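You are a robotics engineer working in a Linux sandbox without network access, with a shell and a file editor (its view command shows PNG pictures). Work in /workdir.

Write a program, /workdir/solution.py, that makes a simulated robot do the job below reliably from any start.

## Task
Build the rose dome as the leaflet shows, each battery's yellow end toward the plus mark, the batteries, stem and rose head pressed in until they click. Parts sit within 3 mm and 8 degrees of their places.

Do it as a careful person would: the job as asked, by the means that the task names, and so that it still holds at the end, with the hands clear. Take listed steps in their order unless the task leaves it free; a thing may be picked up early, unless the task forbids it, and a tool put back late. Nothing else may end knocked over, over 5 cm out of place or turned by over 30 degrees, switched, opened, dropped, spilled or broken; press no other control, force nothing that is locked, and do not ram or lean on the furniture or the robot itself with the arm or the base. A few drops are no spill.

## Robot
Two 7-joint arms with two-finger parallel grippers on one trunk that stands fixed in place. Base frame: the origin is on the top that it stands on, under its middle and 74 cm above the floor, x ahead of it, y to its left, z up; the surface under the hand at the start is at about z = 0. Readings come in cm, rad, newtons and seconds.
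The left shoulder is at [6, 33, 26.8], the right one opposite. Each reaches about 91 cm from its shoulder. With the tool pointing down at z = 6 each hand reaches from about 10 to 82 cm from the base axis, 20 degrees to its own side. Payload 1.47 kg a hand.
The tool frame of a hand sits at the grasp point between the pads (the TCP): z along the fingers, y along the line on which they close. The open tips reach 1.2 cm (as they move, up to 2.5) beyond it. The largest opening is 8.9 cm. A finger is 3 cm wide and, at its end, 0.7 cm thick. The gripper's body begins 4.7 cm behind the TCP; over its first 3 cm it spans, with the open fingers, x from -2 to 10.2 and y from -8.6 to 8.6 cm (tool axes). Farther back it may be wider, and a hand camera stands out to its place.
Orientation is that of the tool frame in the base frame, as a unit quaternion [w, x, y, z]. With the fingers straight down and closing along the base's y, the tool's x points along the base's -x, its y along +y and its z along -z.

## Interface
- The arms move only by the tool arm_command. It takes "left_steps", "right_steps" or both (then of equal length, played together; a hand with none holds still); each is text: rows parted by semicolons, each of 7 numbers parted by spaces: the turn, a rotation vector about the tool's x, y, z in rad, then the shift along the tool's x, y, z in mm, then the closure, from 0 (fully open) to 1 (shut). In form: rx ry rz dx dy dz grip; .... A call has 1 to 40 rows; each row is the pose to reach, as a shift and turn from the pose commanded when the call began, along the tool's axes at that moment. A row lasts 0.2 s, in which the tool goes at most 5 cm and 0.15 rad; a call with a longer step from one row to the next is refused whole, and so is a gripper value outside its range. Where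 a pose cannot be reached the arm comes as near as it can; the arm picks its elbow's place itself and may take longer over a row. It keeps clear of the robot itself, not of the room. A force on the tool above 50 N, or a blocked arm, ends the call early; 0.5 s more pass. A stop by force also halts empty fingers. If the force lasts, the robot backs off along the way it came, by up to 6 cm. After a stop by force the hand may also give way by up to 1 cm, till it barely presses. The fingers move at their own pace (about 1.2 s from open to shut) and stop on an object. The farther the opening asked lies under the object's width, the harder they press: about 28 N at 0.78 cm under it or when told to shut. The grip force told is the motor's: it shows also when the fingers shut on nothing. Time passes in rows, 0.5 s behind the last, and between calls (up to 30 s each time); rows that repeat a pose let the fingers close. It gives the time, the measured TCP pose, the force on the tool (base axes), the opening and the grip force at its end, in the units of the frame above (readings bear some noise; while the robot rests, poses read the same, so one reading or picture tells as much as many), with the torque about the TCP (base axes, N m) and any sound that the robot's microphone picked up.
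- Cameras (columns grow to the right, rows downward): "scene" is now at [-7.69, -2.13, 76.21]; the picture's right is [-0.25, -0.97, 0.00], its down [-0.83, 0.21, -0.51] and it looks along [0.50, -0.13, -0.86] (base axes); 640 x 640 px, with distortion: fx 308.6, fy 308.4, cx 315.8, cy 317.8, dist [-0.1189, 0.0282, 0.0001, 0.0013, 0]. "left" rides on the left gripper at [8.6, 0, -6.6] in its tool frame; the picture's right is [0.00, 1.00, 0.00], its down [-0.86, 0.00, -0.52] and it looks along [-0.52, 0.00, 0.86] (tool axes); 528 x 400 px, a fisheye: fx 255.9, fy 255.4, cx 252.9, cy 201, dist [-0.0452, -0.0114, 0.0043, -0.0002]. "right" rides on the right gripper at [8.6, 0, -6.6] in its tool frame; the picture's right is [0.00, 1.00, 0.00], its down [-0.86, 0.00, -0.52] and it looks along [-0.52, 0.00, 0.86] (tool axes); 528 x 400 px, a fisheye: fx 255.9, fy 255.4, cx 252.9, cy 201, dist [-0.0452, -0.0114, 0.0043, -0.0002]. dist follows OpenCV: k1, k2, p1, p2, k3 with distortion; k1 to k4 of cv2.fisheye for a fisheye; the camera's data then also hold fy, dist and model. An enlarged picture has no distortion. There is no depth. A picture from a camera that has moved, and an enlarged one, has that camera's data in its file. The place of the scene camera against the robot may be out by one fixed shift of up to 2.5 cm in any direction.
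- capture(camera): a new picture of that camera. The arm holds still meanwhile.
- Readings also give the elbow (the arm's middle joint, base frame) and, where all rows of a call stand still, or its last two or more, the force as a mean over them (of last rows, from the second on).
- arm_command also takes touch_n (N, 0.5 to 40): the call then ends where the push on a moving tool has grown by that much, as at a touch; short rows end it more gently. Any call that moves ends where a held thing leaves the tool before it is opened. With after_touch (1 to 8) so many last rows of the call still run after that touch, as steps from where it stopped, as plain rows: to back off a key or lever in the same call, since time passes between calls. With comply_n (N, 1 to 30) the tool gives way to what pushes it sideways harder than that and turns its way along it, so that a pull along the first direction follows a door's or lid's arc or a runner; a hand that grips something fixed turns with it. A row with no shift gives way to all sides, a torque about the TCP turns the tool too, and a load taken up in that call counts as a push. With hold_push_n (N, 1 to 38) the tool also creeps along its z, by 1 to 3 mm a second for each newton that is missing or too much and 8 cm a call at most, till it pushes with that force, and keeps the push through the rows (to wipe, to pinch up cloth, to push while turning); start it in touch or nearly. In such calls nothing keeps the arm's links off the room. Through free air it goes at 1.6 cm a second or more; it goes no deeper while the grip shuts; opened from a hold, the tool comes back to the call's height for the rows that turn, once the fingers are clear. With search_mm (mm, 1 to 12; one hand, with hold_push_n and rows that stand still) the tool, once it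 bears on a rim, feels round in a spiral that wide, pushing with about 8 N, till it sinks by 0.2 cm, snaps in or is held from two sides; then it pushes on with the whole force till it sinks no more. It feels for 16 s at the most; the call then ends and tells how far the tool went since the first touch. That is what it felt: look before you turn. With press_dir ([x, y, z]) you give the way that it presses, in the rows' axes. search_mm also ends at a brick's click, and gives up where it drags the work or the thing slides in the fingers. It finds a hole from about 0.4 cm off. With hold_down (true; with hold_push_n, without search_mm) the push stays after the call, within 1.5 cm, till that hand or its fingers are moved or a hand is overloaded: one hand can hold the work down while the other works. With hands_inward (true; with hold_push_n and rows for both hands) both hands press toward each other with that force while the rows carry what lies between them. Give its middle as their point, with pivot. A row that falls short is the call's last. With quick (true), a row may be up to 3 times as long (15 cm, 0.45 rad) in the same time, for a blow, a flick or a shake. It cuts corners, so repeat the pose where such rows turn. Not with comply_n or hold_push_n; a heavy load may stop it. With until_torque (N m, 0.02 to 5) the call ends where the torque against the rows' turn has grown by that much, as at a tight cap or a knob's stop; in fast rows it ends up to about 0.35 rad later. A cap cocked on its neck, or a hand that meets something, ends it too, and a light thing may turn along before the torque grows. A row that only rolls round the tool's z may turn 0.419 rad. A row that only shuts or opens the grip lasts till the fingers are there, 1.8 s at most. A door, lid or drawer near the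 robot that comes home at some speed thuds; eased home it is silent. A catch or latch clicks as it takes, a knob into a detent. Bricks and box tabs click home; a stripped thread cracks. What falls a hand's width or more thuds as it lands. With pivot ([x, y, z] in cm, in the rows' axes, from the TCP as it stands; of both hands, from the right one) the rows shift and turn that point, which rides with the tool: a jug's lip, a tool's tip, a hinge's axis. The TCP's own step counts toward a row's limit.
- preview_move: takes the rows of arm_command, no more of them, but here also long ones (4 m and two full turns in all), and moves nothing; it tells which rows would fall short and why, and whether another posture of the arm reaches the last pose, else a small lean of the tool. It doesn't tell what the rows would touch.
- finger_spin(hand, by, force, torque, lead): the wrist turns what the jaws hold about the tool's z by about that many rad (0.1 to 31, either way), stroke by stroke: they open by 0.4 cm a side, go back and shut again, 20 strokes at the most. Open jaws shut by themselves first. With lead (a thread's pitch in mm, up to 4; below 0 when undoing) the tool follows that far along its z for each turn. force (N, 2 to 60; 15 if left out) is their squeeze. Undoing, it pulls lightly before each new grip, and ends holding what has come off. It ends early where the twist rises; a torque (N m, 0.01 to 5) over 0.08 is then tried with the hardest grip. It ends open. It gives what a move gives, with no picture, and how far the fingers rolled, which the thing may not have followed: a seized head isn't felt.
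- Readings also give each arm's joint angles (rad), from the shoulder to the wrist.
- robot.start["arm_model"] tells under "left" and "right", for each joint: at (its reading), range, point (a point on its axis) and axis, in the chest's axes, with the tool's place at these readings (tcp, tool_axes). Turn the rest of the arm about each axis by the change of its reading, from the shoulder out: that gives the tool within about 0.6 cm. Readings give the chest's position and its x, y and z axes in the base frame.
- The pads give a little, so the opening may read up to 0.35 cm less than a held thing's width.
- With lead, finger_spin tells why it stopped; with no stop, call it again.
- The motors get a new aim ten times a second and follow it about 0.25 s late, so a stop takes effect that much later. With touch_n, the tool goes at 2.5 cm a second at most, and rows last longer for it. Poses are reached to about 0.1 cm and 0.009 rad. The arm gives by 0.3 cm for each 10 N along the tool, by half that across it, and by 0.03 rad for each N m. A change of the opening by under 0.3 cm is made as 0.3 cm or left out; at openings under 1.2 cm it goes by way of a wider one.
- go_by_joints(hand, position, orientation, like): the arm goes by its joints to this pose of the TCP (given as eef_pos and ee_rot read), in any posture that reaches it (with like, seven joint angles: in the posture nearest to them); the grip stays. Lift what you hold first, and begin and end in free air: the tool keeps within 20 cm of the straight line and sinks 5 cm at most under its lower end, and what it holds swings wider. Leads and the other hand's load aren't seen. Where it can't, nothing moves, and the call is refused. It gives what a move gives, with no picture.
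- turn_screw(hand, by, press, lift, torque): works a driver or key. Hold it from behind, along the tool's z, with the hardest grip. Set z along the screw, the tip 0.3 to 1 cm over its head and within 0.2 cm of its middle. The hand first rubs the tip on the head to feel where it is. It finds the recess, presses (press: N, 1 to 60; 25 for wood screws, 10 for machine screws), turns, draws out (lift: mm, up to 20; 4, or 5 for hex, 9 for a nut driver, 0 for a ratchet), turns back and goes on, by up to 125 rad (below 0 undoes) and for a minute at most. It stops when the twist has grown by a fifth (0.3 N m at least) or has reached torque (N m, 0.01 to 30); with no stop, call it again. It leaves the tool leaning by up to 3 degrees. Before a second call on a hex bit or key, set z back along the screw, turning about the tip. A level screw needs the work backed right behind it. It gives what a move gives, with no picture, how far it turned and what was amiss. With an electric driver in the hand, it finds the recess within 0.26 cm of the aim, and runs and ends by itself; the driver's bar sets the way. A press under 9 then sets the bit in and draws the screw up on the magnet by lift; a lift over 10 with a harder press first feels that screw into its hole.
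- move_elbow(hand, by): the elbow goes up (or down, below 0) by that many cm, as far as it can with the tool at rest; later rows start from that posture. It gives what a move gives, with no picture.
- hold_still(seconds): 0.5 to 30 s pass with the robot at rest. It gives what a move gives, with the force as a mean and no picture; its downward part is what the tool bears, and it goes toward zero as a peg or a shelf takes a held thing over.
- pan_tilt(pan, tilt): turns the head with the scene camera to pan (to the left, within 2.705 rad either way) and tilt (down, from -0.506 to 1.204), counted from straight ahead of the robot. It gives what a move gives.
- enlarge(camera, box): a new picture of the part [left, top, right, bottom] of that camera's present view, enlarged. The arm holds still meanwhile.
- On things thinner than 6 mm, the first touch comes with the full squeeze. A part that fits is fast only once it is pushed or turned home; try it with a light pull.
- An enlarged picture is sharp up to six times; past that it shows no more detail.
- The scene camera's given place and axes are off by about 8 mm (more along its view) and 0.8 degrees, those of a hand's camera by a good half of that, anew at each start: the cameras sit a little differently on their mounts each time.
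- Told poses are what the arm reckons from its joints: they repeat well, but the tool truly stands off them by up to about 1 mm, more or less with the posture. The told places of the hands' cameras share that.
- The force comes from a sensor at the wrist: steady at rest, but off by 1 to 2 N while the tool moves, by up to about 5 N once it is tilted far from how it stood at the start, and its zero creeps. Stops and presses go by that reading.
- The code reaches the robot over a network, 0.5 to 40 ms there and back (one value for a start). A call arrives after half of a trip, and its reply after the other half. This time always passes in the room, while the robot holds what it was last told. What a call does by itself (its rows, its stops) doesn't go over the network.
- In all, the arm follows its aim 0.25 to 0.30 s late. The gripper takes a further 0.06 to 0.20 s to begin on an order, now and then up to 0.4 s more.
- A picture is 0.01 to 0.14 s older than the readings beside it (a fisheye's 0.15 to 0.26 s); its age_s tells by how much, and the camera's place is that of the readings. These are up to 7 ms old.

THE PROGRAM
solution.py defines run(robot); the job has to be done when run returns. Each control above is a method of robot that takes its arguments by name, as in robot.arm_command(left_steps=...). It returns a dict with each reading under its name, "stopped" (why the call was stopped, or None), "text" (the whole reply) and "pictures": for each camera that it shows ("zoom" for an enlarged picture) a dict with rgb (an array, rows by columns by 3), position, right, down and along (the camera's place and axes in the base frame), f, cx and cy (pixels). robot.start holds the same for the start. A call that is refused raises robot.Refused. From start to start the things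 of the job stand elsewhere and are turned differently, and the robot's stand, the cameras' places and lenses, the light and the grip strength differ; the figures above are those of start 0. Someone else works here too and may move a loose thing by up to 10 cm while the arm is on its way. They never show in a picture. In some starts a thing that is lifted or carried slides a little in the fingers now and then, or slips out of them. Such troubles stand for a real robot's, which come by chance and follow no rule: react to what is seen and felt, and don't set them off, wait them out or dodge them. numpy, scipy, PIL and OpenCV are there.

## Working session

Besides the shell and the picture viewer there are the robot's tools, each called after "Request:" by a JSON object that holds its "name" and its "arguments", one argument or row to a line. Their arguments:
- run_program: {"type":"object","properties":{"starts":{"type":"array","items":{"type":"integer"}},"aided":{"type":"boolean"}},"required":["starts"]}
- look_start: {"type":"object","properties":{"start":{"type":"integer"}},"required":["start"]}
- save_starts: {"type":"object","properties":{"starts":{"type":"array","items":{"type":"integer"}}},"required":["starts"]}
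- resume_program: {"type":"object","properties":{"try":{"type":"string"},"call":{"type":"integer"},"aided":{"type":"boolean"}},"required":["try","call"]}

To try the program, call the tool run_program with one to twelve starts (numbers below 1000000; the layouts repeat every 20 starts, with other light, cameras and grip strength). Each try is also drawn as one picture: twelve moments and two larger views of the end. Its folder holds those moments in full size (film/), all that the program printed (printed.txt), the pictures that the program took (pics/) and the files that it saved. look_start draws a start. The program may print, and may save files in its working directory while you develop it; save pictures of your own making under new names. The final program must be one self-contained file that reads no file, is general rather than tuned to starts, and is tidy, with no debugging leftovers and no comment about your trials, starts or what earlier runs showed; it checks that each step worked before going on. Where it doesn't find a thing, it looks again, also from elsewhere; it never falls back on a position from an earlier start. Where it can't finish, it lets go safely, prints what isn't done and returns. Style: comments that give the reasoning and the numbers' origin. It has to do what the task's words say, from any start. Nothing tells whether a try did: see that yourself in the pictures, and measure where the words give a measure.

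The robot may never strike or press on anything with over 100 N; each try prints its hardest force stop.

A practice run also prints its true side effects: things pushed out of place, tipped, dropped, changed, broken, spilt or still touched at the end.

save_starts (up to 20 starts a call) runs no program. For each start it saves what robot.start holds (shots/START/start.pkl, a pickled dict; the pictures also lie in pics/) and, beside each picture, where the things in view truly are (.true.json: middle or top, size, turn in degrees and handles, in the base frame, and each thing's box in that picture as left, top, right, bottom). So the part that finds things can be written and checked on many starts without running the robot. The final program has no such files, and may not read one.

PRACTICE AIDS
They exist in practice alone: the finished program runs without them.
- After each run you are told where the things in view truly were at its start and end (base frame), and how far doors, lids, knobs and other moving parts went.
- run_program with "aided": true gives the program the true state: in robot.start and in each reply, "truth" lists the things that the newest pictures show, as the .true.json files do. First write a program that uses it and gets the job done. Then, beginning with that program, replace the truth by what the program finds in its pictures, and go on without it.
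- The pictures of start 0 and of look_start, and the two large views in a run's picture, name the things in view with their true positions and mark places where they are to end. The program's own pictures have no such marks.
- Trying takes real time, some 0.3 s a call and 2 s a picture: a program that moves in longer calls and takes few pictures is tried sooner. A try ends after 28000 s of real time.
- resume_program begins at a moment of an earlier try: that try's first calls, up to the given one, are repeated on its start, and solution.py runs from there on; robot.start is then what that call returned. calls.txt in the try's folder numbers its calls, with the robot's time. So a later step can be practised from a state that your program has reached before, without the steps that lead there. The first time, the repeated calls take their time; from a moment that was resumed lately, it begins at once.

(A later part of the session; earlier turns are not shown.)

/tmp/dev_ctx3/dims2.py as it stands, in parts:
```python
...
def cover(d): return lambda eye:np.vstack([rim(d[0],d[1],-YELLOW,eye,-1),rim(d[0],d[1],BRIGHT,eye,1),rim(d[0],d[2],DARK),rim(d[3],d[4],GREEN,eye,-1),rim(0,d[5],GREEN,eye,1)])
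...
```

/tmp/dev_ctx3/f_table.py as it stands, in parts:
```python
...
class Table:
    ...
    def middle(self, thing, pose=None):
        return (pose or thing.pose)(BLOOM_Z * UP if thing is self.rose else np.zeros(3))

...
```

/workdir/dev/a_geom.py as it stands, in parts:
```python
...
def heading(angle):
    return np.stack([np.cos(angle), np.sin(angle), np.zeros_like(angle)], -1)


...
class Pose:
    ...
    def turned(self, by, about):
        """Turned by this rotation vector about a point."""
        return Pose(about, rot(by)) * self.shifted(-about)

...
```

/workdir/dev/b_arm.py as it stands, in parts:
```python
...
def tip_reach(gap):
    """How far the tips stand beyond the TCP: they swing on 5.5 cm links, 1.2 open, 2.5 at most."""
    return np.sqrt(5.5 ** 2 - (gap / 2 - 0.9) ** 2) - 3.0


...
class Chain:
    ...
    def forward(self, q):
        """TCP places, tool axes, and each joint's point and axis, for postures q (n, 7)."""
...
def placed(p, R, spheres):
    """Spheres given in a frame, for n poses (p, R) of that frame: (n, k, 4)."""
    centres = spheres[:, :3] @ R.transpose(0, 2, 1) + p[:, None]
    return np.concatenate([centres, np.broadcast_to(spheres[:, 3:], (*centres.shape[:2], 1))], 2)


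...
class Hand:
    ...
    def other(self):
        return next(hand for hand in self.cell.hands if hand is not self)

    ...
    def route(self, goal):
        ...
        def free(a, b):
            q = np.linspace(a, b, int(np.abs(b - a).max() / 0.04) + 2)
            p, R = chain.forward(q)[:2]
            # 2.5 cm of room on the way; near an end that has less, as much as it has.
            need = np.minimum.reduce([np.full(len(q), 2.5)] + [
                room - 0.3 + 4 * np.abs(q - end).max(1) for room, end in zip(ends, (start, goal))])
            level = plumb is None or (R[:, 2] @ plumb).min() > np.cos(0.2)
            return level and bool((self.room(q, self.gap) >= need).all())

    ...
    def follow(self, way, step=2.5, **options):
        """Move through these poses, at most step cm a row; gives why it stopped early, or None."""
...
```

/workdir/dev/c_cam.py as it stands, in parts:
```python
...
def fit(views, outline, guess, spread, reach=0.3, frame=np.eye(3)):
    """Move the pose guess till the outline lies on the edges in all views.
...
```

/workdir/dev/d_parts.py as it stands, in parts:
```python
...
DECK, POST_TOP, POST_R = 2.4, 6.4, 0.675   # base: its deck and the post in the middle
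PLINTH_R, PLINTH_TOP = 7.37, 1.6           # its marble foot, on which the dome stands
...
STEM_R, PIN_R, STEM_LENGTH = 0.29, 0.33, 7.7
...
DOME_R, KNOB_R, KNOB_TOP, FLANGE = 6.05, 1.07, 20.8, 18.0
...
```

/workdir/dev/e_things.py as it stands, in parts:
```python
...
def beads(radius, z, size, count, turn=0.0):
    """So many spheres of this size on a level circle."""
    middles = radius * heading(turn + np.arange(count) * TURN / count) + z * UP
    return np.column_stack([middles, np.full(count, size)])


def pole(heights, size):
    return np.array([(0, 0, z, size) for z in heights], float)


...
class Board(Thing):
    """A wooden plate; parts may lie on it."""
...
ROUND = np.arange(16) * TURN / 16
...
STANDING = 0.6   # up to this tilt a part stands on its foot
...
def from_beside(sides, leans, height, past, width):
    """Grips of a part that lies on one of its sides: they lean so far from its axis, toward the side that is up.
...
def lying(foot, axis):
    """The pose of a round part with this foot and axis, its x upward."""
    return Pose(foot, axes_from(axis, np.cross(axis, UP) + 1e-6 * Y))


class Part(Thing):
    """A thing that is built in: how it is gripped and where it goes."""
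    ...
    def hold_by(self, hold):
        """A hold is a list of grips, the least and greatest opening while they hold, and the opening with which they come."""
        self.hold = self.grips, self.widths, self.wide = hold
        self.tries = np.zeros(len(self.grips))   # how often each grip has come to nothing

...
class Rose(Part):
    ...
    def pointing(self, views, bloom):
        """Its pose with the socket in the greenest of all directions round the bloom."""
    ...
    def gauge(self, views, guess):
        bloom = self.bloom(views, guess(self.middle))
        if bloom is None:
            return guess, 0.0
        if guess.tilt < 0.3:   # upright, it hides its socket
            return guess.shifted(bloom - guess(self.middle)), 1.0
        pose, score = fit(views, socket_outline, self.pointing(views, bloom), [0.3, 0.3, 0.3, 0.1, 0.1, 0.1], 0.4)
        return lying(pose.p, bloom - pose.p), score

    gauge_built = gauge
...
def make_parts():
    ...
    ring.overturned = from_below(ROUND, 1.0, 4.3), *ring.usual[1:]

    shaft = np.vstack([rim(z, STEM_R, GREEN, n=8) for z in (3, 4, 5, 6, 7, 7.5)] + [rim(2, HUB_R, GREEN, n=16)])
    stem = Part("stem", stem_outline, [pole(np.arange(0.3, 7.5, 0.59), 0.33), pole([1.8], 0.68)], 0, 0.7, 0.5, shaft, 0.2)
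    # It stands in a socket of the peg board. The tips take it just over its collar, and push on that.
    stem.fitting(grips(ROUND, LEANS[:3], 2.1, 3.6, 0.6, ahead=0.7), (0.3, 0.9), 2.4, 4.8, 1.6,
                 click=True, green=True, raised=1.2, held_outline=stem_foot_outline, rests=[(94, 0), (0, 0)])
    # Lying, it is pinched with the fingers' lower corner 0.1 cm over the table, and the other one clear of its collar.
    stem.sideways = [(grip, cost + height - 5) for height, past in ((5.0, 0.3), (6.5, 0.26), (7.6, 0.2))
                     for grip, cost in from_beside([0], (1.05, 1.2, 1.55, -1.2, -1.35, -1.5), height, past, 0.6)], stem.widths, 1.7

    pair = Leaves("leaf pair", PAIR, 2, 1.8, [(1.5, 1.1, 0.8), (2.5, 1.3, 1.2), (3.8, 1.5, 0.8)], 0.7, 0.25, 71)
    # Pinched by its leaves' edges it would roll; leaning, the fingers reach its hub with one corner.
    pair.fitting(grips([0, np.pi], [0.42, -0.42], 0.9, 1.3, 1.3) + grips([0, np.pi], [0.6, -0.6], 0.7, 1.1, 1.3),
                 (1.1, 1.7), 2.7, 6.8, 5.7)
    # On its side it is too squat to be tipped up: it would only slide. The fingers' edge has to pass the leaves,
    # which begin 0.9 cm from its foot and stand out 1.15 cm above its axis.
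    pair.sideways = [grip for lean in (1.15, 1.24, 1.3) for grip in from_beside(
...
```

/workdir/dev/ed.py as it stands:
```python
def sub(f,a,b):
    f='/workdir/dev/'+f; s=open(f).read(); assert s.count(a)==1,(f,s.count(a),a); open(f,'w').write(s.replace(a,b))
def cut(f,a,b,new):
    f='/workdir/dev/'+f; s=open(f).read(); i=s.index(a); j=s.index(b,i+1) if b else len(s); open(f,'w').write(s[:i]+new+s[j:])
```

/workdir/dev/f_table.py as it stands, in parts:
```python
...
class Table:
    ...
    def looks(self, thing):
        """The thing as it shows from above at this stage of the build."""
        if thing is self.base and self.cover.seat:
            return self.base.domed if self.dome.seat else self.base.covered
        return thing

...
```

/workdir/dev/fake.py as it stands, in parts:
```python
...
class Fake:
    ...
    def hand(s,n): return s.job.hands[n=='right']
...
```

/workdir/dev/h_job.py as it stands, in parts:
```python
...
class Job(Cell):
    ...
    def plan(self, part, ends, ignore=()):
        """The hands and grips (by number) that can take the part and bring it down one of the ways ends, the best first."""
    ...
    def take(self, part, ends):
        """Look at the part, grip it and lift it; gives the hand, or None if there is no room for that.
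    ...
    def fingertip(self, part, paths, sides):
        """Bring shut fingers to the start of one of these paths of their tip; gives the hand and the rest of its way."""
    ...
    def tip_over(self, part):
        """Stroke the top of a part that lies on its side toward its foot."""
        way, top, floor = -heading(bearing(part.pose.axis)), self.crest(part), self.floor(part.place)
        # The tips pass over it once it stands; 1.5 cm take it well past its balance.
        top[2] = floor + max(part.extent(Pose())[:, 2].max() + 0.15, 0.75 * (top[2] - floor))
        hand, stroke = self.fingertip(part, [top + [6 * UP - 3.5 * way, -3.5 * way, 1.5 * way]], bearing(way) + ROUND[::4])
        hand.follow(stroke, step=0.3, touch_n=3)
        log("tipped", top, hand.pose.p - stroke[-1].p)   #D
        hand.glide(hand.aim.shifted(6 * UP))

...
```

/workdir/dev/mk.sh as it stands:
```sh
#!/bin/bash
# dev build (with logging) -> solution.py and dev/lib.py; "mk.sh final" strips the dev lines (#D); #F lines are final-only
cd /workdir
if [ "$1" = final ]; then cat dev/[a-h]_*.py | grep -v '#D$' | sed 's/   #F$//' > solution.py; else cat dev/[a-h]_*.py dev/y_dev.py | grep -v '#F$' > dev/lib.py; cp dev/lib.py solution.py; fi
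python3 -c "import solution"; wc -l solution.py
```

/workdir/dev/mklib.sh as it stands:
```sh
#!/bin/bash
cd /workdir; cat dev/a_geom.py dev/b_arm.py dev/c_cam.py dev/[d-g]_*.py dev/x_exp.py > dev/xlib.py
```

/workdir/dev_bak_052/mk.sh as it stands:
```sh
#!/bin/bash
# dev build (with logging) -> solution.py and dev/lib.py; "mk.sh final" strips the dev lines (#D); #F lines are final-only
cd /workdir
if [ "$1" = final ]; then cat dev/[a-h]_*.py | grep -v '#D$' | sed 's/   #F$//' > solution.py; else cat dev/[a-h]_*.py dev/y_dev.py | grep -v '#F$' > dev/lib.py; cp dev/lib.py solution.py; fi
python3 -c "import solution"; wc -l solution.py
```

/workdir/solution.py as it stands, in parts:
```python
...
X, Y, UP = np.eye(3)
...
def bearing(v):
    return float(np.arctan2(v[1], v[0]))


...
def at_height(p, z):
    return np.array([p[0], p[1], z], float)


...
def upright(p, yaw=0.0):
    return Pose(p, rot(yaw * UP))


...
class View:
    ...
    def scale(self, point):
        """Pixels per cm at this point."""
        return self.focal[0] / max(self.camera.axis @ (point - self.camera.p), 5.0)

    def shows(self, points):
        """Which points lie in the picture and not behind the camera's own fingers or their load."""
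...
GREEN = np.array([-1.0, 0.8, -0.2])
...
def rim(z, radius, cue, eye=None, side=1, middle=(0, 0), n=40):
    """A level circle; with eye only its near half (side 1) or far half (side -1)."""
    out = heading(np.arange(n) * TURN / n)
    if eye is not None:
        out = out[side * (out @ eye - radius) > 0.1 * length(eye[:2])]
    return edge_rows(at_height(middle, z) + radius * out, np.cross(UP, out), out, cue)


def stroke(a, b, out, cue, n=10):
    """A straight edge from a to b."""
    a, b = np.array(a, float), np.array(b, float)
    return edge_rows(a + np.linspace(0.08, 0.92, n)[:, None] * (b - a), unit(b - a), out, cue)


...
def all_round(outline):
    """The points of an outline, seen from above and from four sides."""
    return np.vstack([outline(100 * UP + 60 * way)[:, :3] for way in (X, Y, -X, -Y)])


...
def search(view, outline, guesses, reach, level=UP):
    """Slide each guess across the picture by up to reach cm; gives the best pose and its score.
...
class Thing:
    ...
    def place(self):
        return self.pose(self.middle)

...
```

```bash
cd /workdir; python3 - <<'E'
import sys; sys.path.insert(0,'dev')
from ed import *
sub('e_things.py','''        pose, score = fit(views, socket_outline, self.pointing(views, bloom), [0.3, 0.3, 0.3, 0.1, 0.1, 0.1], 0.4)
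        return lying(pose.p, bloom - pose.p), score
''','''        # The sepals are green too, and may draw the first guess half a centimetre aside.
        rough = self.pointing(views, bloom)
        fits = [fit(views, socket_outline, lying(foot, bloom - foot), [0.3, 0.3, 0.3, 0.1, 0.1, 0.1], 0.4)
                for foot in (rough.p, *rough(0.45 * heading(ROUND[::4])))]
        pose, score = max(fits, key=lambda found: found[1])
        return lying(pose.p, bloom - pose.p), score
''')
E
cat dev/a_geom.py; sed -n 1,127p dev/c_cam.py
```

```text
from copy import copy
from functools import cached_property, partial
from itertools import islice, product

import cv2
import numpy as np
from scipy import ndimage
from scipy.sparse.csgraph import dijkstra
from scipy.spatial.transform import Rotation

# ---------------------------------------------------------------- geometry

X, Y, UP = np.eye(3)
TURN = 2 * np.pi


class Trouble(Exception):
    """A step did not work out; the text says what was seen or felt."""


class Lost(Trouble):
    """A thing is not where it should be, and has to be looked for."""

    def __init__(self, thing, how="is gone from where it was"):
        super().__init__(f"the {thing.name} {how}")
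        self.thing = thing


def unit(v):
    v = np.asarray(v, float)
    return v / (np.linalg.norm(v, axis=-1, keepdims=True) + 1e-12)


def length(v):
    return np.linalg.norm(v, axis=-1)


def rot(vector):
    return Rotation.from_rotvec(vector).as_matrix()


def rotvec(matrix):
    return Rotation.from_matrix(matrix).as_rotvec()


def heading(angle):
    return np.stack([np.cos(angle), np.sin(angle), np.zeros_like(angle)], -1)


def bearing(v):
    return float(np.arctan2(v[1], v[0]))


def wrap(angle, period=TURN):
    return (angle + period / 2) % period - period / 2


def at_height(p, z):
    return np.array([p[0], p[1], z], float)


def between(a, b):
    """The shortest rotation that takes direction a to direction b."""
    a, b = unit(a), unit(b)
    axis = np.cross(a, b)
    if length(axis) < 1e-9:
        axis = np.cross(a, X if abs(a[0]) < 0.9 else Y) * 1e-9
    return rot(unit(axis * 1e6) * np.arctan2(length(axis), a @ b))


def axes_from(z, y):
    """Right-handed axes with the given z, and y as near the given y as can be."""
    z = unit(z)
    y = unit(y - z * (z @ y))
    return np.column_stack([np.cross(y, z), y, z])


def pointing_down(camera_side, lean=0.0):
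    """Tool axes: fingers down, the camera on the side with this bearing.

    With lean > 0 the hand leans toward the camera, which then looks more level.
    """
    return axes_from(-UP, np.cross(-UP, heading(camera_side))) @ rot(-lean * Y)


class Pose:
    """A place (cm) and axes (columns); a * b chains them, a(points) maps points."""

    def __init__(self, p=(0, 0, 0), R=np.eye(3)):
        self.p, self.R = np.array(p, float), np.array(R, float)

    def __mul__(self, other):
        return Pose(self(other.p), self.R @ other.R)

    def __call__(self, points):
        return np.asarray(points, float) @ self.R.T + self.p

    def inverse(self):
        return Pose(-self.R.T @ self.p, self.R.T)

    def shifted(self, by):
        return Pose(self.p + by, self.R)

    def turned(self, by, about):
        """Turned by this rotation vector about a point."""
        return Pose(about, rot(by)) * self.shifted(-about)

    def toward(self, other, share):
        return Pose(self.p + share * (other.p - self.p),
                    self.R @ rot(share * rotvec(self.R.T @ other.R)))

    @property
    def axis(self):
        return self.R[:, 2]

    @property
    def yaw(self):
        return bearing((between(self.axis, UP) @ self.R)[:, 0])

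    @property
    def tilt(self):
        return float(np.arccos(np.clip(self.R[2, 2], -1, 1)))


def upright(p, yaw=0.0):
    return Pose(p, rot(yaw * UP))


# ---------------------------------------------------------------- pictures

class View:
    """A picture with its camera: maps points of the base frame to pixels and back."""

    def __init__(self, picture, mount=Pose(), tool=None, gap=FULL_GAP, load=()):
        self.rgb, self.tool, self.gap, self.load = picture["rgb"], tool, gap, load
        axes = np.column_stack([picture[k] for k in ("right", "down", "along")])
        self.told = Pose(picture["position"], Rotation.from_matrix(axes).as_matrix())
        self.camera = self.told * mount
        self.focal = np.array([picture["f"], picture.get("fy", picture["f"])])
        self.centre = np.array([picture["cx"], picture["cy"]])
        self.model, self.dist = picture.get("model"), picture.get("dist")
        self.size = np.array(self.rgb.shape[1::-1])

    def pixels(self, points, camera=None):
        c = (camera or self.camera).inverse()(points)
        flat = c[..., :2] / np.maximum(c[..., 2:], 1e-3)
        k = self.dist
        if self.model == "fisheye":
            angle = np.arctan2(length(c[..., :2]), c[..., 2])
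            flat = unit(c[..., :2]) * (angle * np.polyval([*k[::-1], 1], angle ** 2))[..., None]
        elif k is not None:
            a, b, r2 = flat[..., 0], flat[..., 1], np.minimum((flat ** 2).sum(-1), 4)
            s = np.polyval([k[4], k[1], k[0], 1], r2)
            flat = np.stack([a * s + 2 * k[2] * a * b + k[3] * (r2 + 2 * a * a),
                             b * s + k[2] * (r2 + 2 * b * b) + 2 * k[3] * a * b], -1)
        return flat * self.focal + self.centre

    def rays(self, pixels):
        """Directions through these pixels; for enlarged pictures, which have no distortion."""
        flat = (np.asarray(pixels, float) - self.centre) / self.focal
        return unit(np.concatenate([flat, np.ones_like(flat[..., :1])], -1)) @ self.camera.R.T

    @cached_property
    def shades(self):
        """Log of the colours, so that a step between two colours is the same in any light."""
        return np.log(cv2.GaussianBlur(self.rgb.astype(np.float32), (0, 0), 1.0) + 10)

    def scale(self, point):
        """Pixels per cm at this point."""
        return self.focal[0] / max(self.camera.axis @ (point - self.camera.p), 5.0)

    def shows(self, points):
        """Which points lie in the picture and not behind the camera's own fingers or their load."""
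        pixels = self.pixels(points)
        seen = ((pixels > 3) & (pixels < self.size - 4)).all(-1)
        if self.tool is not None:
            back, tip = self.tool.inverse(), tip_reach(self.gap)
            eye = back(self.camera.p)
            way = back(points) - eye + 1e-9
            for side in (1, -1):
                corners = np.array([[-FINGER_HALF, side * (self.gap / 2 - 0.04), -9],
                                    [FINGER_HALF, side * (self.gap / 2 + 1.3), tip + 0.1]])
                hits = (corners[:, None] - eye) / way.reshape(-1, 3)
                enter, leave = hits.min(0).max(1), hits.max(0).min(1)
                seen &= ~((enter < leave) & (enter < 1.03)).reshape(seen.shape)
            for *middle, radius in self.load:
                share = np.clip(way @ (middle - eye) / (way ** 2).sum(-1), 0, 1)
                seen &= length(eye + share[..., None] * way - middle) > radius
        return seen


def sample(image, pixels):
    pixels = np.asarray(pixels, np.float32)
    return cv2.remap(image, pixels[..., 0], pixels[..., 1], cv2.INTER_LINEAR,
                     borderMode=cv2.BORDER_REPLICATE)


# ---------------------------------------------------------------- fitting outlines

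# An outline is a function from the eye's place, in the thing's own frame, to rows of 12
# numbers: a point on a visible edge, the edge's direction, the way out of the shape, and
# a cue, weights on log red, green and blue whose sum is higher inside than outside.
DARK = np.array([-0.33, -0.33, -0.33])
BRIGHT = -DARK
YELLOW = np.array([0.4, 0.4, -0.8])
GREEN = np.array([-1.0, 0.8, -0.2])
RED = np.array([0.8, -0.9, -0.1])
WOOD = np.array([1.6, -1.0, -0.8])
PAPER = np.array([-2.0, 0.0, 2.0])
ANY = np.zeros(3)   # any change of colour


def edge_rows(points, along, out, cue):
    return np.hstack([np.broadcast_to(a, np.shape(points)) for a in (points, along, out, cue)])


def rim(z, radius, cue, eye=None, side=1, middle=(0, 0), n=40):
    """A level circle; with eye only its near half (side 1) or far half (side -1)."""
    out = heading(np.arange(n) * TURN / n)
    if eye is not None:
        out = out[side * (out @ eye - radius) > 0.1 * length(eye[:2])]
    return edge_rows(at_height(middle, z) + radius * out, np.cross(UP, out), out, cue)


def stroke(a, b, out, cue, n=10):
    """A straight edge from a to b."""
    a, b = np.array(a, float), np.array(b, float)
    return edge_rows(a + np.linspace(0.08, 0.92, n)[:, None] * (b - a), unit(b - a), out, cue)


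def flanks(low, high, radius, cue, eye, n=10):
    """The two straight sides of an upright cylinder; none when it is seen end on."""
    if length(eye[:2]) < max(1.5 * radius, 0.15 * abs(eye[2])):
        return np.zeros((0, 12))
    spread = np.arccos(radius / length(eye[:2]))
    outs = heading(bearing(eye) + np.array([spread, -spread]))
    return np.vstack([stroke(radius * out + low * UP, radius * out + high * UP, out, cue, n)
                      for out in outs])


def turned(pose, rows):
    """Rows given in the frame pose."""
    return np.hstack([pose(rows[:, :3]), rows[:, 3:6] @ pose.R.T, rows[:, 6:9] @ pose.R.T, rows[:, 9:]])


def moved(pose, outline):
    """The outline of a thing that has this pose."""
    return lambda eye: turned(pose, outline(pose.inverse()(eye)))


def all_round(outline):
    """The points of an outline, seen from above and from four sides."""
    return np.vstack([outline(100 * UP + 60 * way)[:, :3] for way in (X, Y, -X, -Y)])
```

```bash
cd /workdir; python3 - <<'E'
s=open('dev/a_geom.py').read()
doc='''"""Builds the rose dome in the leaflet's order, with two arms and their hands' cameras.

First the table is surveyed from above, and the cameras' true mounts are worked out from views
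of the base. Then each part in turn is measured from two sides, gripped, measured again in the
fingers, lowered onto the base by feel, pressed till it clicks if it has to, and looked at in its
place. A part that has been moved or has fallen is looked for, stood up if need be and taken anew.

Lengths are in cm, angles in rad and forces in N. The parts' sizes were measured in pictures, the
robot's come from its description. A part's own frame has its origin in its foot and z upward.
"""

'''
if not s.startswith('"""'): open('dev/a_geom.py','w').write(doc+s)
E
cat > dev/tidy.py <<'E'
import ast,re,collections
s=open('/workdir/solution.py').read(); t=ast.parse(s)
defs=collections.Counter(); uses=collections.Counter()
for n in ast.walk(t):
    if isinstance(n,(ast.FunctionDef,ast.ClassDef)): defs[n.name]+=1
    elif isinstance(n,ast.alias): defs[(n.asname or n.name).split('.')[0]]+=1
    elif isinstance(n,ast.Name): (defs if isinstance(n.ctx,ast.Store) else uses)[n.id]+=1
    elif isinstance(n,ast.Attribute): (defs if isinstance(n.ctx,ast.Store) else uses)[n.attr]+=1
    elif isinstance(n,ast.arg): defs[n.arg]+=1
import builtins
print('unused',[d for d in defs if not uses[d] and not d.startswith('_')])
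names={n.id for n in ast.walk(t) if isinstance(n,ast.Name)}
print('undefined',[u for u in names if not defs[u] and not hasattr(builtins,u)])
for f in ast.walk(t):
    if isinstance(f,ast.FunctionDef):
        st={n.id for n in ast.walk(f) if isinstance(n,ast.Name) and isinstance(n.ctx,ast.Store)}; ld={n.id for n in ast.walk(f) if isinstance(n,ast.Name) and isinstance(n.ctx,ast.Load)}
        if st-ld-{'_'}: print('unused local',f.name,st-ld-{'_'})
L=s.split('\n'); print('long',[(i+1,len(l)) for i,l in enumerate(L) if len(l)>125])
print([l for l in L if re.search(r'#[DF]\b|\blog\(|\bshow\(|open\(|pickle|truth|\brun \d|start \d',l) and 'np.log' not in l])
E
dev/mk.sh final; python3 dev/tidy.py
```

```text
2541 solution.py
unused ['run']
undefined ['trouble']
unused local scan {'score'}
unused local free {'p'}
long [(987, 160), (1283, 126), (1320, 126), (1559, 131), (1608, 131), (1655, 128), (1710, 127), (1734, 132), (1884, 130), (2353, 132), (2459, 129)]
[]
```

```bash
cd /workdir; awk 'length>120{print NR": "length": "$0}' solution.py | cut -c1-175; grep -n "score" dev/c_cam.py | sed -n 1,12p; sed -n 236,272p dev/c_cam.py
```

```text
987: 160:     return np.vstack([flanks(0.1, 1.0, PIN_R, GREEN, eye), rim(0.02, PIN_R, GREEN, eye, 1, n=24), collar[abs(collar[:, :3] @ unit(np.cross(eye, UP))) > PIN_R]])
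1046: 123:     return np.vstack([rim(0, DOME_R - 0.05, YELLOW + DARK, eye, 1, n=64), rim(0.35, DOME_R, YELLOW + DARK, eye, -1, n=64)])
1283: 126:             made.append((Pose(corner + R @ [np.sign(lean) * FINGER_HALF, 0, -tip_reach(width)], R), 6 * abs(abs(lean) - 1.3)))
1320: 126:         """A hold is a list of grips, the least and greatest opening while they hold, and the opening with which they come."""
1326: 123:         self.hold_by(self.pose.tilt > 1.9 and self.overturned or self.pose.tilt > STANDING and self.sideways or self.usual)
1392: 124:         """The same pose with the grips on top; beside the post they lean by 0.2 rad, so that the inner finger misses it."""
1420: 123:                 made.append((Pose(self.middle + R[:, 2] * (1.3 - tip_reach(5.0)), R), 2 * abs(lean - 0.9) + 5 * abs(side)))
1487: 122:         super().__init__("bow", bow_outline, [pole([0.6], 1.4), *loops, *tails], 2, 1.5, 0.62, by_hue(bow_outline(ABOVE)))
1553: 122:     stem = Part("stem", stem_outline, [pole(np.arange(0.3, 7.5, 0.59), 0.33), pole([1.8], 0.68)], 0, 0.7, 0.5, shaft, 0.2)
1559: 131:                      for grip, cost in from_beside([0], (1.05, 1.2, 1.55, -1.2, -1.35, -1.5), height, past, 0.6)], stem.widths, 1.7
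1580: 123:     dome = Part("dome", knob_outline, [beads(5.1, 1.0, 1.0, 16), pole([6.1, 9, 11.6], 6.1), pole([18, 19.7], 1.2)], 0, 5.8,
1590: 124:     return [Board("peg board", (12, 8, 1.0), pegs, 2, 0.55, 0.5), Board("rest", (4, 4, 0.8), [pole([0], 0)], 4, 0.58, 0.33)]
1608: 131:     """The table is 128 cm wide, with the leaflet near its middle. Other things stand in its far corners and on desks beside it."""
1610: 121:     return np.minimum(np.maximum(72 - np.abs(y - 4), z - 22), np.maximum.reduce([63.5 - x, 44 - np.abs(y - 10), z - 12]))
1621: 123:         self.things = [self.leaflet, *self.boards, self.base] + [self.parts[i] for i in (2, 8, 9, 10, 0, 1, 5, 6, 3, 7, 4)]
1655: 128:             tops += [top for radius, top in ((PLINTH_R, PLINTH_TOP), (5.3, DECK + 2.4 * bool(self.cover.seat))) if out < radius]
1659: 123:         """Not so out of reach, where it was looked for in vain, or with the leaflet in the way: it shows the parts too."""
1695: 125:             if 0.04 < area / view.scale(place) ** 2 / disc < 1.5 and view.shows(place) and self.plausible(part, place, view):
1710: 127:                 for pose, score in scan(view, plan, shown.yaws(), view.camera.p if near is None else near, radius, shown.pitch)
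1734: 132:                 if view.shows(upright(at_height(place, thing.raised), thing.pose.yaw)(self.looks(thing).plan[:, :3])).mean() > 0.85:
1884: 130:             for lean, side in product((0, 0.45, -0.6), bearing(place - hand.chain.shoulder) + np.array([1, -1, 0, 2, -2, np.pi])):
2062: 124:         loose = [other for other in self.parts if other.pose and not other.seat and (other is not self.stem or other.askew)]
2120: 121:         spheres = placed(np.array([take.p + 0.45 * UP for take in takes]), np.array([take.R for take in takes]), fingers)
2127: 124:         """The hands and grips (by number) that can take the part and bring it down one of the ways ends, the best first."""
2245: 124:         poses = {part: part.twist(views, part.pose, np.pi / part.turns, np.radians(6)) for part in self.leaves if part.seat}
2346: 122:         """The pose in which a part is seen in the build, with the hand clear of it; from up to three sides if need be."""
2348: 122:         if part is self.dome:   # from nearer than 14 cm to its axis, the edge of its shoulder shows right beside its foot
2353: 132:         points = np.vstack([self.base.pose(all_round(mark)) for mark in marks] + [part.extent(part.pose)] * (part is not self.dome))
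2459: 129:         """Take it by its foot, lean the hand over as far as it goes, and let go low over the table; its weight does the rest."""
2473: 121:         """Bring shut fingers to the start of one of these paths of their tip; gives the hand and the rest of its way."""
2490: 123:         hand, stroke = self.fingertip(part, [top + [6 * UP - 3.5 * way, -3.5 * way, 1.5 * way]], bearing(way) + ROUND[::4])
2499: 123:         midway, end = (room_left(spheres + np.pad(share * pulls, ((0, 0), (0, 1)))[:, None], around) for share in (0.4, 1))
212:    """Slide each guess across the picture by up to reach cm; gives the best pose and its score.
229:        score = np.tanh(strength / 0.25).mean(0)
230:        if score.max() > best[1]:
232:            ray = view.rays(view.pixels(anchor) + shifts[score.argmax()])
234:            best = guess.shifted(reached - anchor), float(score.max())
241:    Gives the best few poses with their scores (0 to 1).
250:    scores = np.zeros((len(yaws), 2 * n + 1, 2 * n + 1), np.float32)
251:    for score, yaw in zip(scores, yaws):
256:            score += np.clip(step, -1, 1, out=step)
258:    best = scores.max(0) / len(rows) * view.shows(places + rows[:, 2].max() * UP)
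262:        found.append((upright(places[i, j], yaws[scores[:, i, j].argmax()]), float(best[i, j])))


def scan(view, rows, yaws, middle, radius, pitch):
    """Try an outline, as seen from above, at every place of the table near middle and at each yaw.

    Gives the best few poses with their scores (0 to 1).
    """
    n, margin = int(radius / pitch), int(length(rows[:, :2]).max() / pitch) + 3
    grid = at_height(middle, 0) + pitch * np.mgrid[-n - margin:n + margin + 1, -n - margin:n + margin + 1,
                                                   0:1][..., 0].transpose(1, 2, 0)
    image = cv2.GaussianBlur(view.shades, (0, 0), max(0.01, 0.5 * pitch * view.scale(at_height(middle, 0)) - 1))
    # The picture is laid flat once for each height and cue, so that trying all places is a shift.
    kinds, kind = np.unique(np.column_stack([np.round(2 * rows[:, 2]) / 2, rows[:, 9:]]), axis=0, return_inverse=True)
    flat = [sample(image @ np.float32(k[1:] / 0.3), view.pixels(grid + k[0] * UP)) for k in kinds]
    scores = np.zeros((len(yaws), 2 * n + 1, 2 * n + 1), np.float32)
    for score, yaw in zip(scores, yaws):
        at = turned(upright([0, 0, 0], yaw), rows)
        inside, outside = (np.rint(at[:, :2] / pitch + s * at[:, 6:8]).astype(int) + margin for s in (-1.1, 1.1))
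        for k, (a, b), (c, d) in zip(kind.ravel(), inside, outside):
            step = flat[k][a:a + 2 * n + 1, b:b + 2 * n + 1] - flat[k][c:c + 2 * n + 1, d:d + 2 * n + 1]
            score += np.clip(step, -1, 1, out=step)
    places = grid[margin:-margin, margin:-margin]
    best = scores.max(0) / len(rows) * view.shows(places + rows[:, 2].max() * UP)
    found = []
    for _ in range(6):
        i, j = np.unravel_index(best.argmax(), best.shape)
        found.append((upright(places[i, j], yaws[scores[:, i, j].argmax()]), float(best[i, j])))
        best[length(places - places[i, j]) < 1.5 + 0.3 * margin * pitch] = 0
    return found


def crossing(eyes, points, guess):
    """Where the lines from the eyes through these points meet; guess settles what they leave open."""
    across = [np.eye(3) - np.outer(way, way) for way in unit(np.array(points) - eyes)]
    weak = 0.001 * np.eye(3)
    return np.linalg.solve(sum(across) + weak, sum(a @ eye for a, eye in zip(across, eyes)) + weak @ guess)
```

```bash
cd /workdir; python3 - <<'E'
import sys; sys.path.insert(0,'dev')
from ed import *
sub('d_parts.py',"rim(0.02, PIN_R, GREEN, eye, 1, n=24), collar[","rim(0.02, PIN_R, GREEN, eye, 1, n=24),\n                      collar[")
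sub('d_parts.py',"eye, 1, n=64), rim(0.35, DOME_R,","eye, 1, n=64),\n                      rim(0.35, DOME_R,")
sub('e_things.py',"-tip_reach(width)], R), 6 * abs(abs(lean) - 1.3)))","-tip_reach(width)], R),\n                         6 * abs(abs(lean) - 1.3)))")
sub('e_things.py','A hold is a list of grips, the least and greatest opening while they hold, and the opening with which they come.','A hold: a list of grips, the least and greatest opening while they hold, and the opening before.')
sub('e_things.py',"        self.hold_by(self.pose.tilt > 1.9 and self.overturned or self.pose.tilt > STANDING and self.sideways or self.usual)","        tilt = self.pose.tilt\n        self.hold_by(tilt > 1.9 and self.overturned or tilt > STANDING and self.sideways or self.usual)")
sub('e_things.py','The same pose with the grips on top; beside the post they lean by 0.2 rad, so that the inner finger misses it.','The same pose with the grips on top; leaning by 0.2 rad, the inner finger misses the post.')
sub('e_things.py',"(1.3 - tip_reach(5.0)), R), 2 * abs(lean - 0.9)","(1.3 - tip_reach(5.0)), R),\n                             2 * abs(lean - 0.9)")
sub('e_things.py',"*loops, *tails], 2, 1.5, 0.62, by_hue","*loops, *tails], 2, 1.5, 0.62,\n                         by_hue")
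sub('e_things.py','''    stem = Part("stem", stem_outline, [pole(np.arange(0.3, 7.5, 0.59), 0.33), pole([1.8], 0.68)], 0, 0.7, 0.5, shaft, 0.2)''','''    solid = [pole(np.arange(0.3, 7.5, 0.59), 0.33), pole([1.8], 0.68)]
    stem = Part("stem", stem_outline, solid, 0, 0.7, 0.5, shaft, 0.2)''')
sub('e_things.py','''    stem.sideways = [(grip, cost + height - 5) for height, past in ((5.0, 0.3), (6.5, 0.26), (7.6, 0.2))
                     for grip, cost in from_beside([0], (1.05, 1.2, 1.55, -1.2, -1.35, -1.5), height, past, 0.6)], stem.widths, 1.7''','''    pinches = [(grip, cost + height - 5) for height, past in ((5.0, 0.3), (6.5, 0.26), (7.6, 0.2))
               for grip, cost in from_beside([0], (1.05, 1.2, 1.55, -1.2, -1.35, -1.5), height, past, 0.6)]
    stem.sideways = pinches, stem.widths, 1.7''')
sub('e_things.py','''    dome = Part("dome", knob_outline, [beads(5.1, 1.0, 1.0, 16), pole([6.1, 9, 11.6], 6.1), pole([18, 19.7], 1.2)], 0, 5.8,
                0.36, np.vstack(''','''    solid = [beads(5.1, 1.0, 1.0, 16), pole([6.1, 9, 11.6], 6.1), pole([18, 19.7], 1.2)]
    dome = Part("dome", knob_outline, solid, 0, 5.8, 0.36,
                np.vstack(''')
sub('e_things.py',"pegs, 2, 0.55, 0.5), Board(","pegs, 2, 0.55, 0.5),\n            Board(")
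sub('f_table.py','''    """The table is 128 cm wide, with the leaflet near its middle. Other things stand in its far corners and on desks beside it."""''','''    """Other things stand in the table's far corners and on desks beside it.

    The table is 128 cm wide, with the leaflet near its middle.
    """''')
sub('f_table.py',"    return np.minimum(np.maximum(72 - np.abs(y - 4), z - 22), np.maximum.reduce([63.5 - x, 44 - np.abs(y - 10), z - 12]))","    corners = np.maximum.reduce([63.5 - x, 44 - np.abs(y - 10), z - 12])\n    return np.minimum(corners, np.maximum(72 - np.abs(y - 4), z - 22))")
sub('f_table.py',"        self.things = [self.leaflet, *self.boards, self.base] + [self.parts[i] for i in (2, 8, 9, 10, 0, 1, 5, 6, 3, 7, 4)]","        self.things = [self.leaflet, *self.boards, self.base]\n        self.things += [self.parts[i] for i in (2, 8, 9, 10, 0, 1, 5, 6, 3, 7, 4)]")
sub('f_table.py',"            tops += [top for radius, top in ((PLINTH_R, PLINTH_TOP), (5.3, DECK + 2.4 * bool(self.cover.seat))) if out < radius]","            steps = (PLINTH_R, PLINTH_TOP), (5.3, DECK + 2.4 * bool(self.cover.seat))\n            tops += [top for radius, top in steps if out < radius]")
sub('f_table.py','Not so out of reach, where it was looked for in vain, or with the leaflet in the way: it shows the parts too.','False out of reach, where it was looked for in vain, and behind the leaflet, which shows the parts too.')
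sub('f_table.py',"            if 0.04 < area / view.scale(place) ** 2 / disc < 1.5 and view.shows(place) and","            share = area / view.scale(place) ** 2 / disc\n            if 0.04 < share < 1.5 and view.shows(place) and")
sub('f_table.py',"view.camera.p if near is None else near, radius, shown.pitch)","view.camera.p if near is None else near,\n                                        radius, shown.pitch)")
sub('f_table.py',"                if view.shows(upright(at_height(place, thing.raised), thing.pose.yaw)(self.looks(thing).plan[:, :3])).mean() > 0.85:","                edges = upright(at_height(place, thing.raised), thing.pose.yaw)(self.looks(thing).plan[:, :3])\n                if view.shows(edges).mean() > 0.85:")
sub('g_cell.py',"            for lean, side in product((0, 0.45, -0.6), bearing(place - hand.chain.shoulder) + np.array([1, -1, 0, 2, -2, np.pi])):","            sides = bearing(place - hand.chain.shoulder) + np.array([1, -1, 0, 2, -2, np.pi])\n            for lean, side in product((0, 0.45, -0.6), sides):")
sub('h_job.py',"        loose = [other for other in self.parts if other.pose and not other.seat and (other","        loose = [other for other in self.parts\n                 if other.pose and not other.seat and (other")
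sub('h_job.py',"        spheres = placed(np.array([take.p + 0.45 * UP for take in takes]), np.array([take.R for take in takes]), fingers)","        places = np.array([take.p + 0.45 * UP for take in takes])\n        spheres = placed(places, np.array([take.R for take in takes]), fingers)")
sub('h_job.py','The hands and grips (by number) that can take the part and bring it down one of the ways ends, the best first.','The hands and grips (by number) that can take the part and bring it down one of ends, the best first.')
sub('h_job.py',"np.radians(6)) for part in self.leaves if part.seat}","np.radians(6))\n                 for part in self.leaves if part.seat}")
sub('h_job.py','The pose in which a part is seen in the build, with the hand clear of it; from up to three sides if need be.','The pose in which a part is seen in the build, with the hand clear of it; from up to three sides.')
sub('h_job.py',"        if part is self.dome:   # from nearer than 14 cm to its axis, the edge of its shoulder shows right beside its foot","        if part is self.dome:   # from nearer than 14 cm to its axis, its shoulder shows right beside its foot")
sub('h_job.py',"        points = np.vstack([self.base.pose(all_round(mark)) for mark in marks] + [part","        points = np.vstack([self.base.pose(all_round(mark)) for mark in marks]\n                           + [part")
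sub('h_job.py','Take it by its foot, lean the hand over as far as it goes, and let go low over the table; its weight does the rest.','Take it by its foot, lean the hand far over and let go low over the table; its weight does the rest.')
sub('h_job.py','Bring shut fingers to the start of one of these paths of their tip; gives the hand and the rest of its way.','Bring shut fingers to the start of one of these paths of their tip; gives the hand and its further way.')
sub('h_job.py',"        hand, stroke = self.fingertip(part, [top + [6 * UP - 3.5 * way, -3.5 * way, 1.5 * way]], bearing(way) + ROUND[::4])\n        hand.follow(stroke, step=0.3, touch_n=3)","        path = top + [6 * UP - 3.5 * way, -3.5 * way, 1.5 * way]\n        hand, sweep = self.fingertip(part, [path], bearing(way) + ROUND[::4])\n        hand.follow(sweep, step=0.3, touch_n=3)")
sub('h_job.py',"hand.pose.p - stroke[-1].p","hand.pose.p - sweep[-1].p")
sub('h_job.py',"((0, 0), (0, 1)))[:, None], around) for share in (0.4, 1))","((0, 0), (0, 1)))[:, None], around)\n                       for share in (0.4, 1))")
sub('b_arm.py',"            p, R = chain.forward(q)[:2]\n            # 2.5 cm","            R = chain.forward(q)[1]\n            # 2.5 cm")
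E
grep -n "\.turned(" dev/[a-h]_*.py; dev/mk.sh; python3 dev/fake.py 14 & python3 dev/fake.py 11; wait; dev/mk.sh final; python3 dev/tidy.py; awk 'length>120' solution.py | wc -l
```

```text
2747 solution.py
14 27s 112 146 l r r r l r l l r r r
11 29s 106 146 l l l r l l r r l r r
2567 solution.py
unused ['run']
undefined ['trouble']
unused local scan {'score'}
long []
[]
0
```

```bash
cd /workdir; grep -n "\.turned(" dev/y_dev.py dev/fake.py; python3 - <<'E'
import sys; sys.path.insert(0,'dev')
from ed import *
cut('a_geom.py','    def turned(self, by, about):','    def toward','')
import ast
t=ast.parse(open('solution.py').read()); at={n.attr for n in ast.walk(t) if isinstance(n,ast.Attribute) and isinstance(n.ctx,ast.Load)}
print([(c.name,f.name) for c in t.body if isinstance(c,ast.ClassDef) for f in c.body if isinstance(f,ast.FunctionDef) and f.name not in at and f.name[0]!='_'])
E
dev/mk.sh final; python3 dev/tidy.py; rm -rf dev_bak_053; cp -r dev dev_bak_053; cp solution.py final_053.py
```

```text
dev/y_dev.py:55:    ends=[hand.aim.turned(rot(a*UP)@w,c).shifted(.7*UP) for a in ROUND]
[('Pose', 'turned')]
2563 solution.py
unused ['run']
undefined ['trouble']
unused local scan {'score'}
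long []
[]
```

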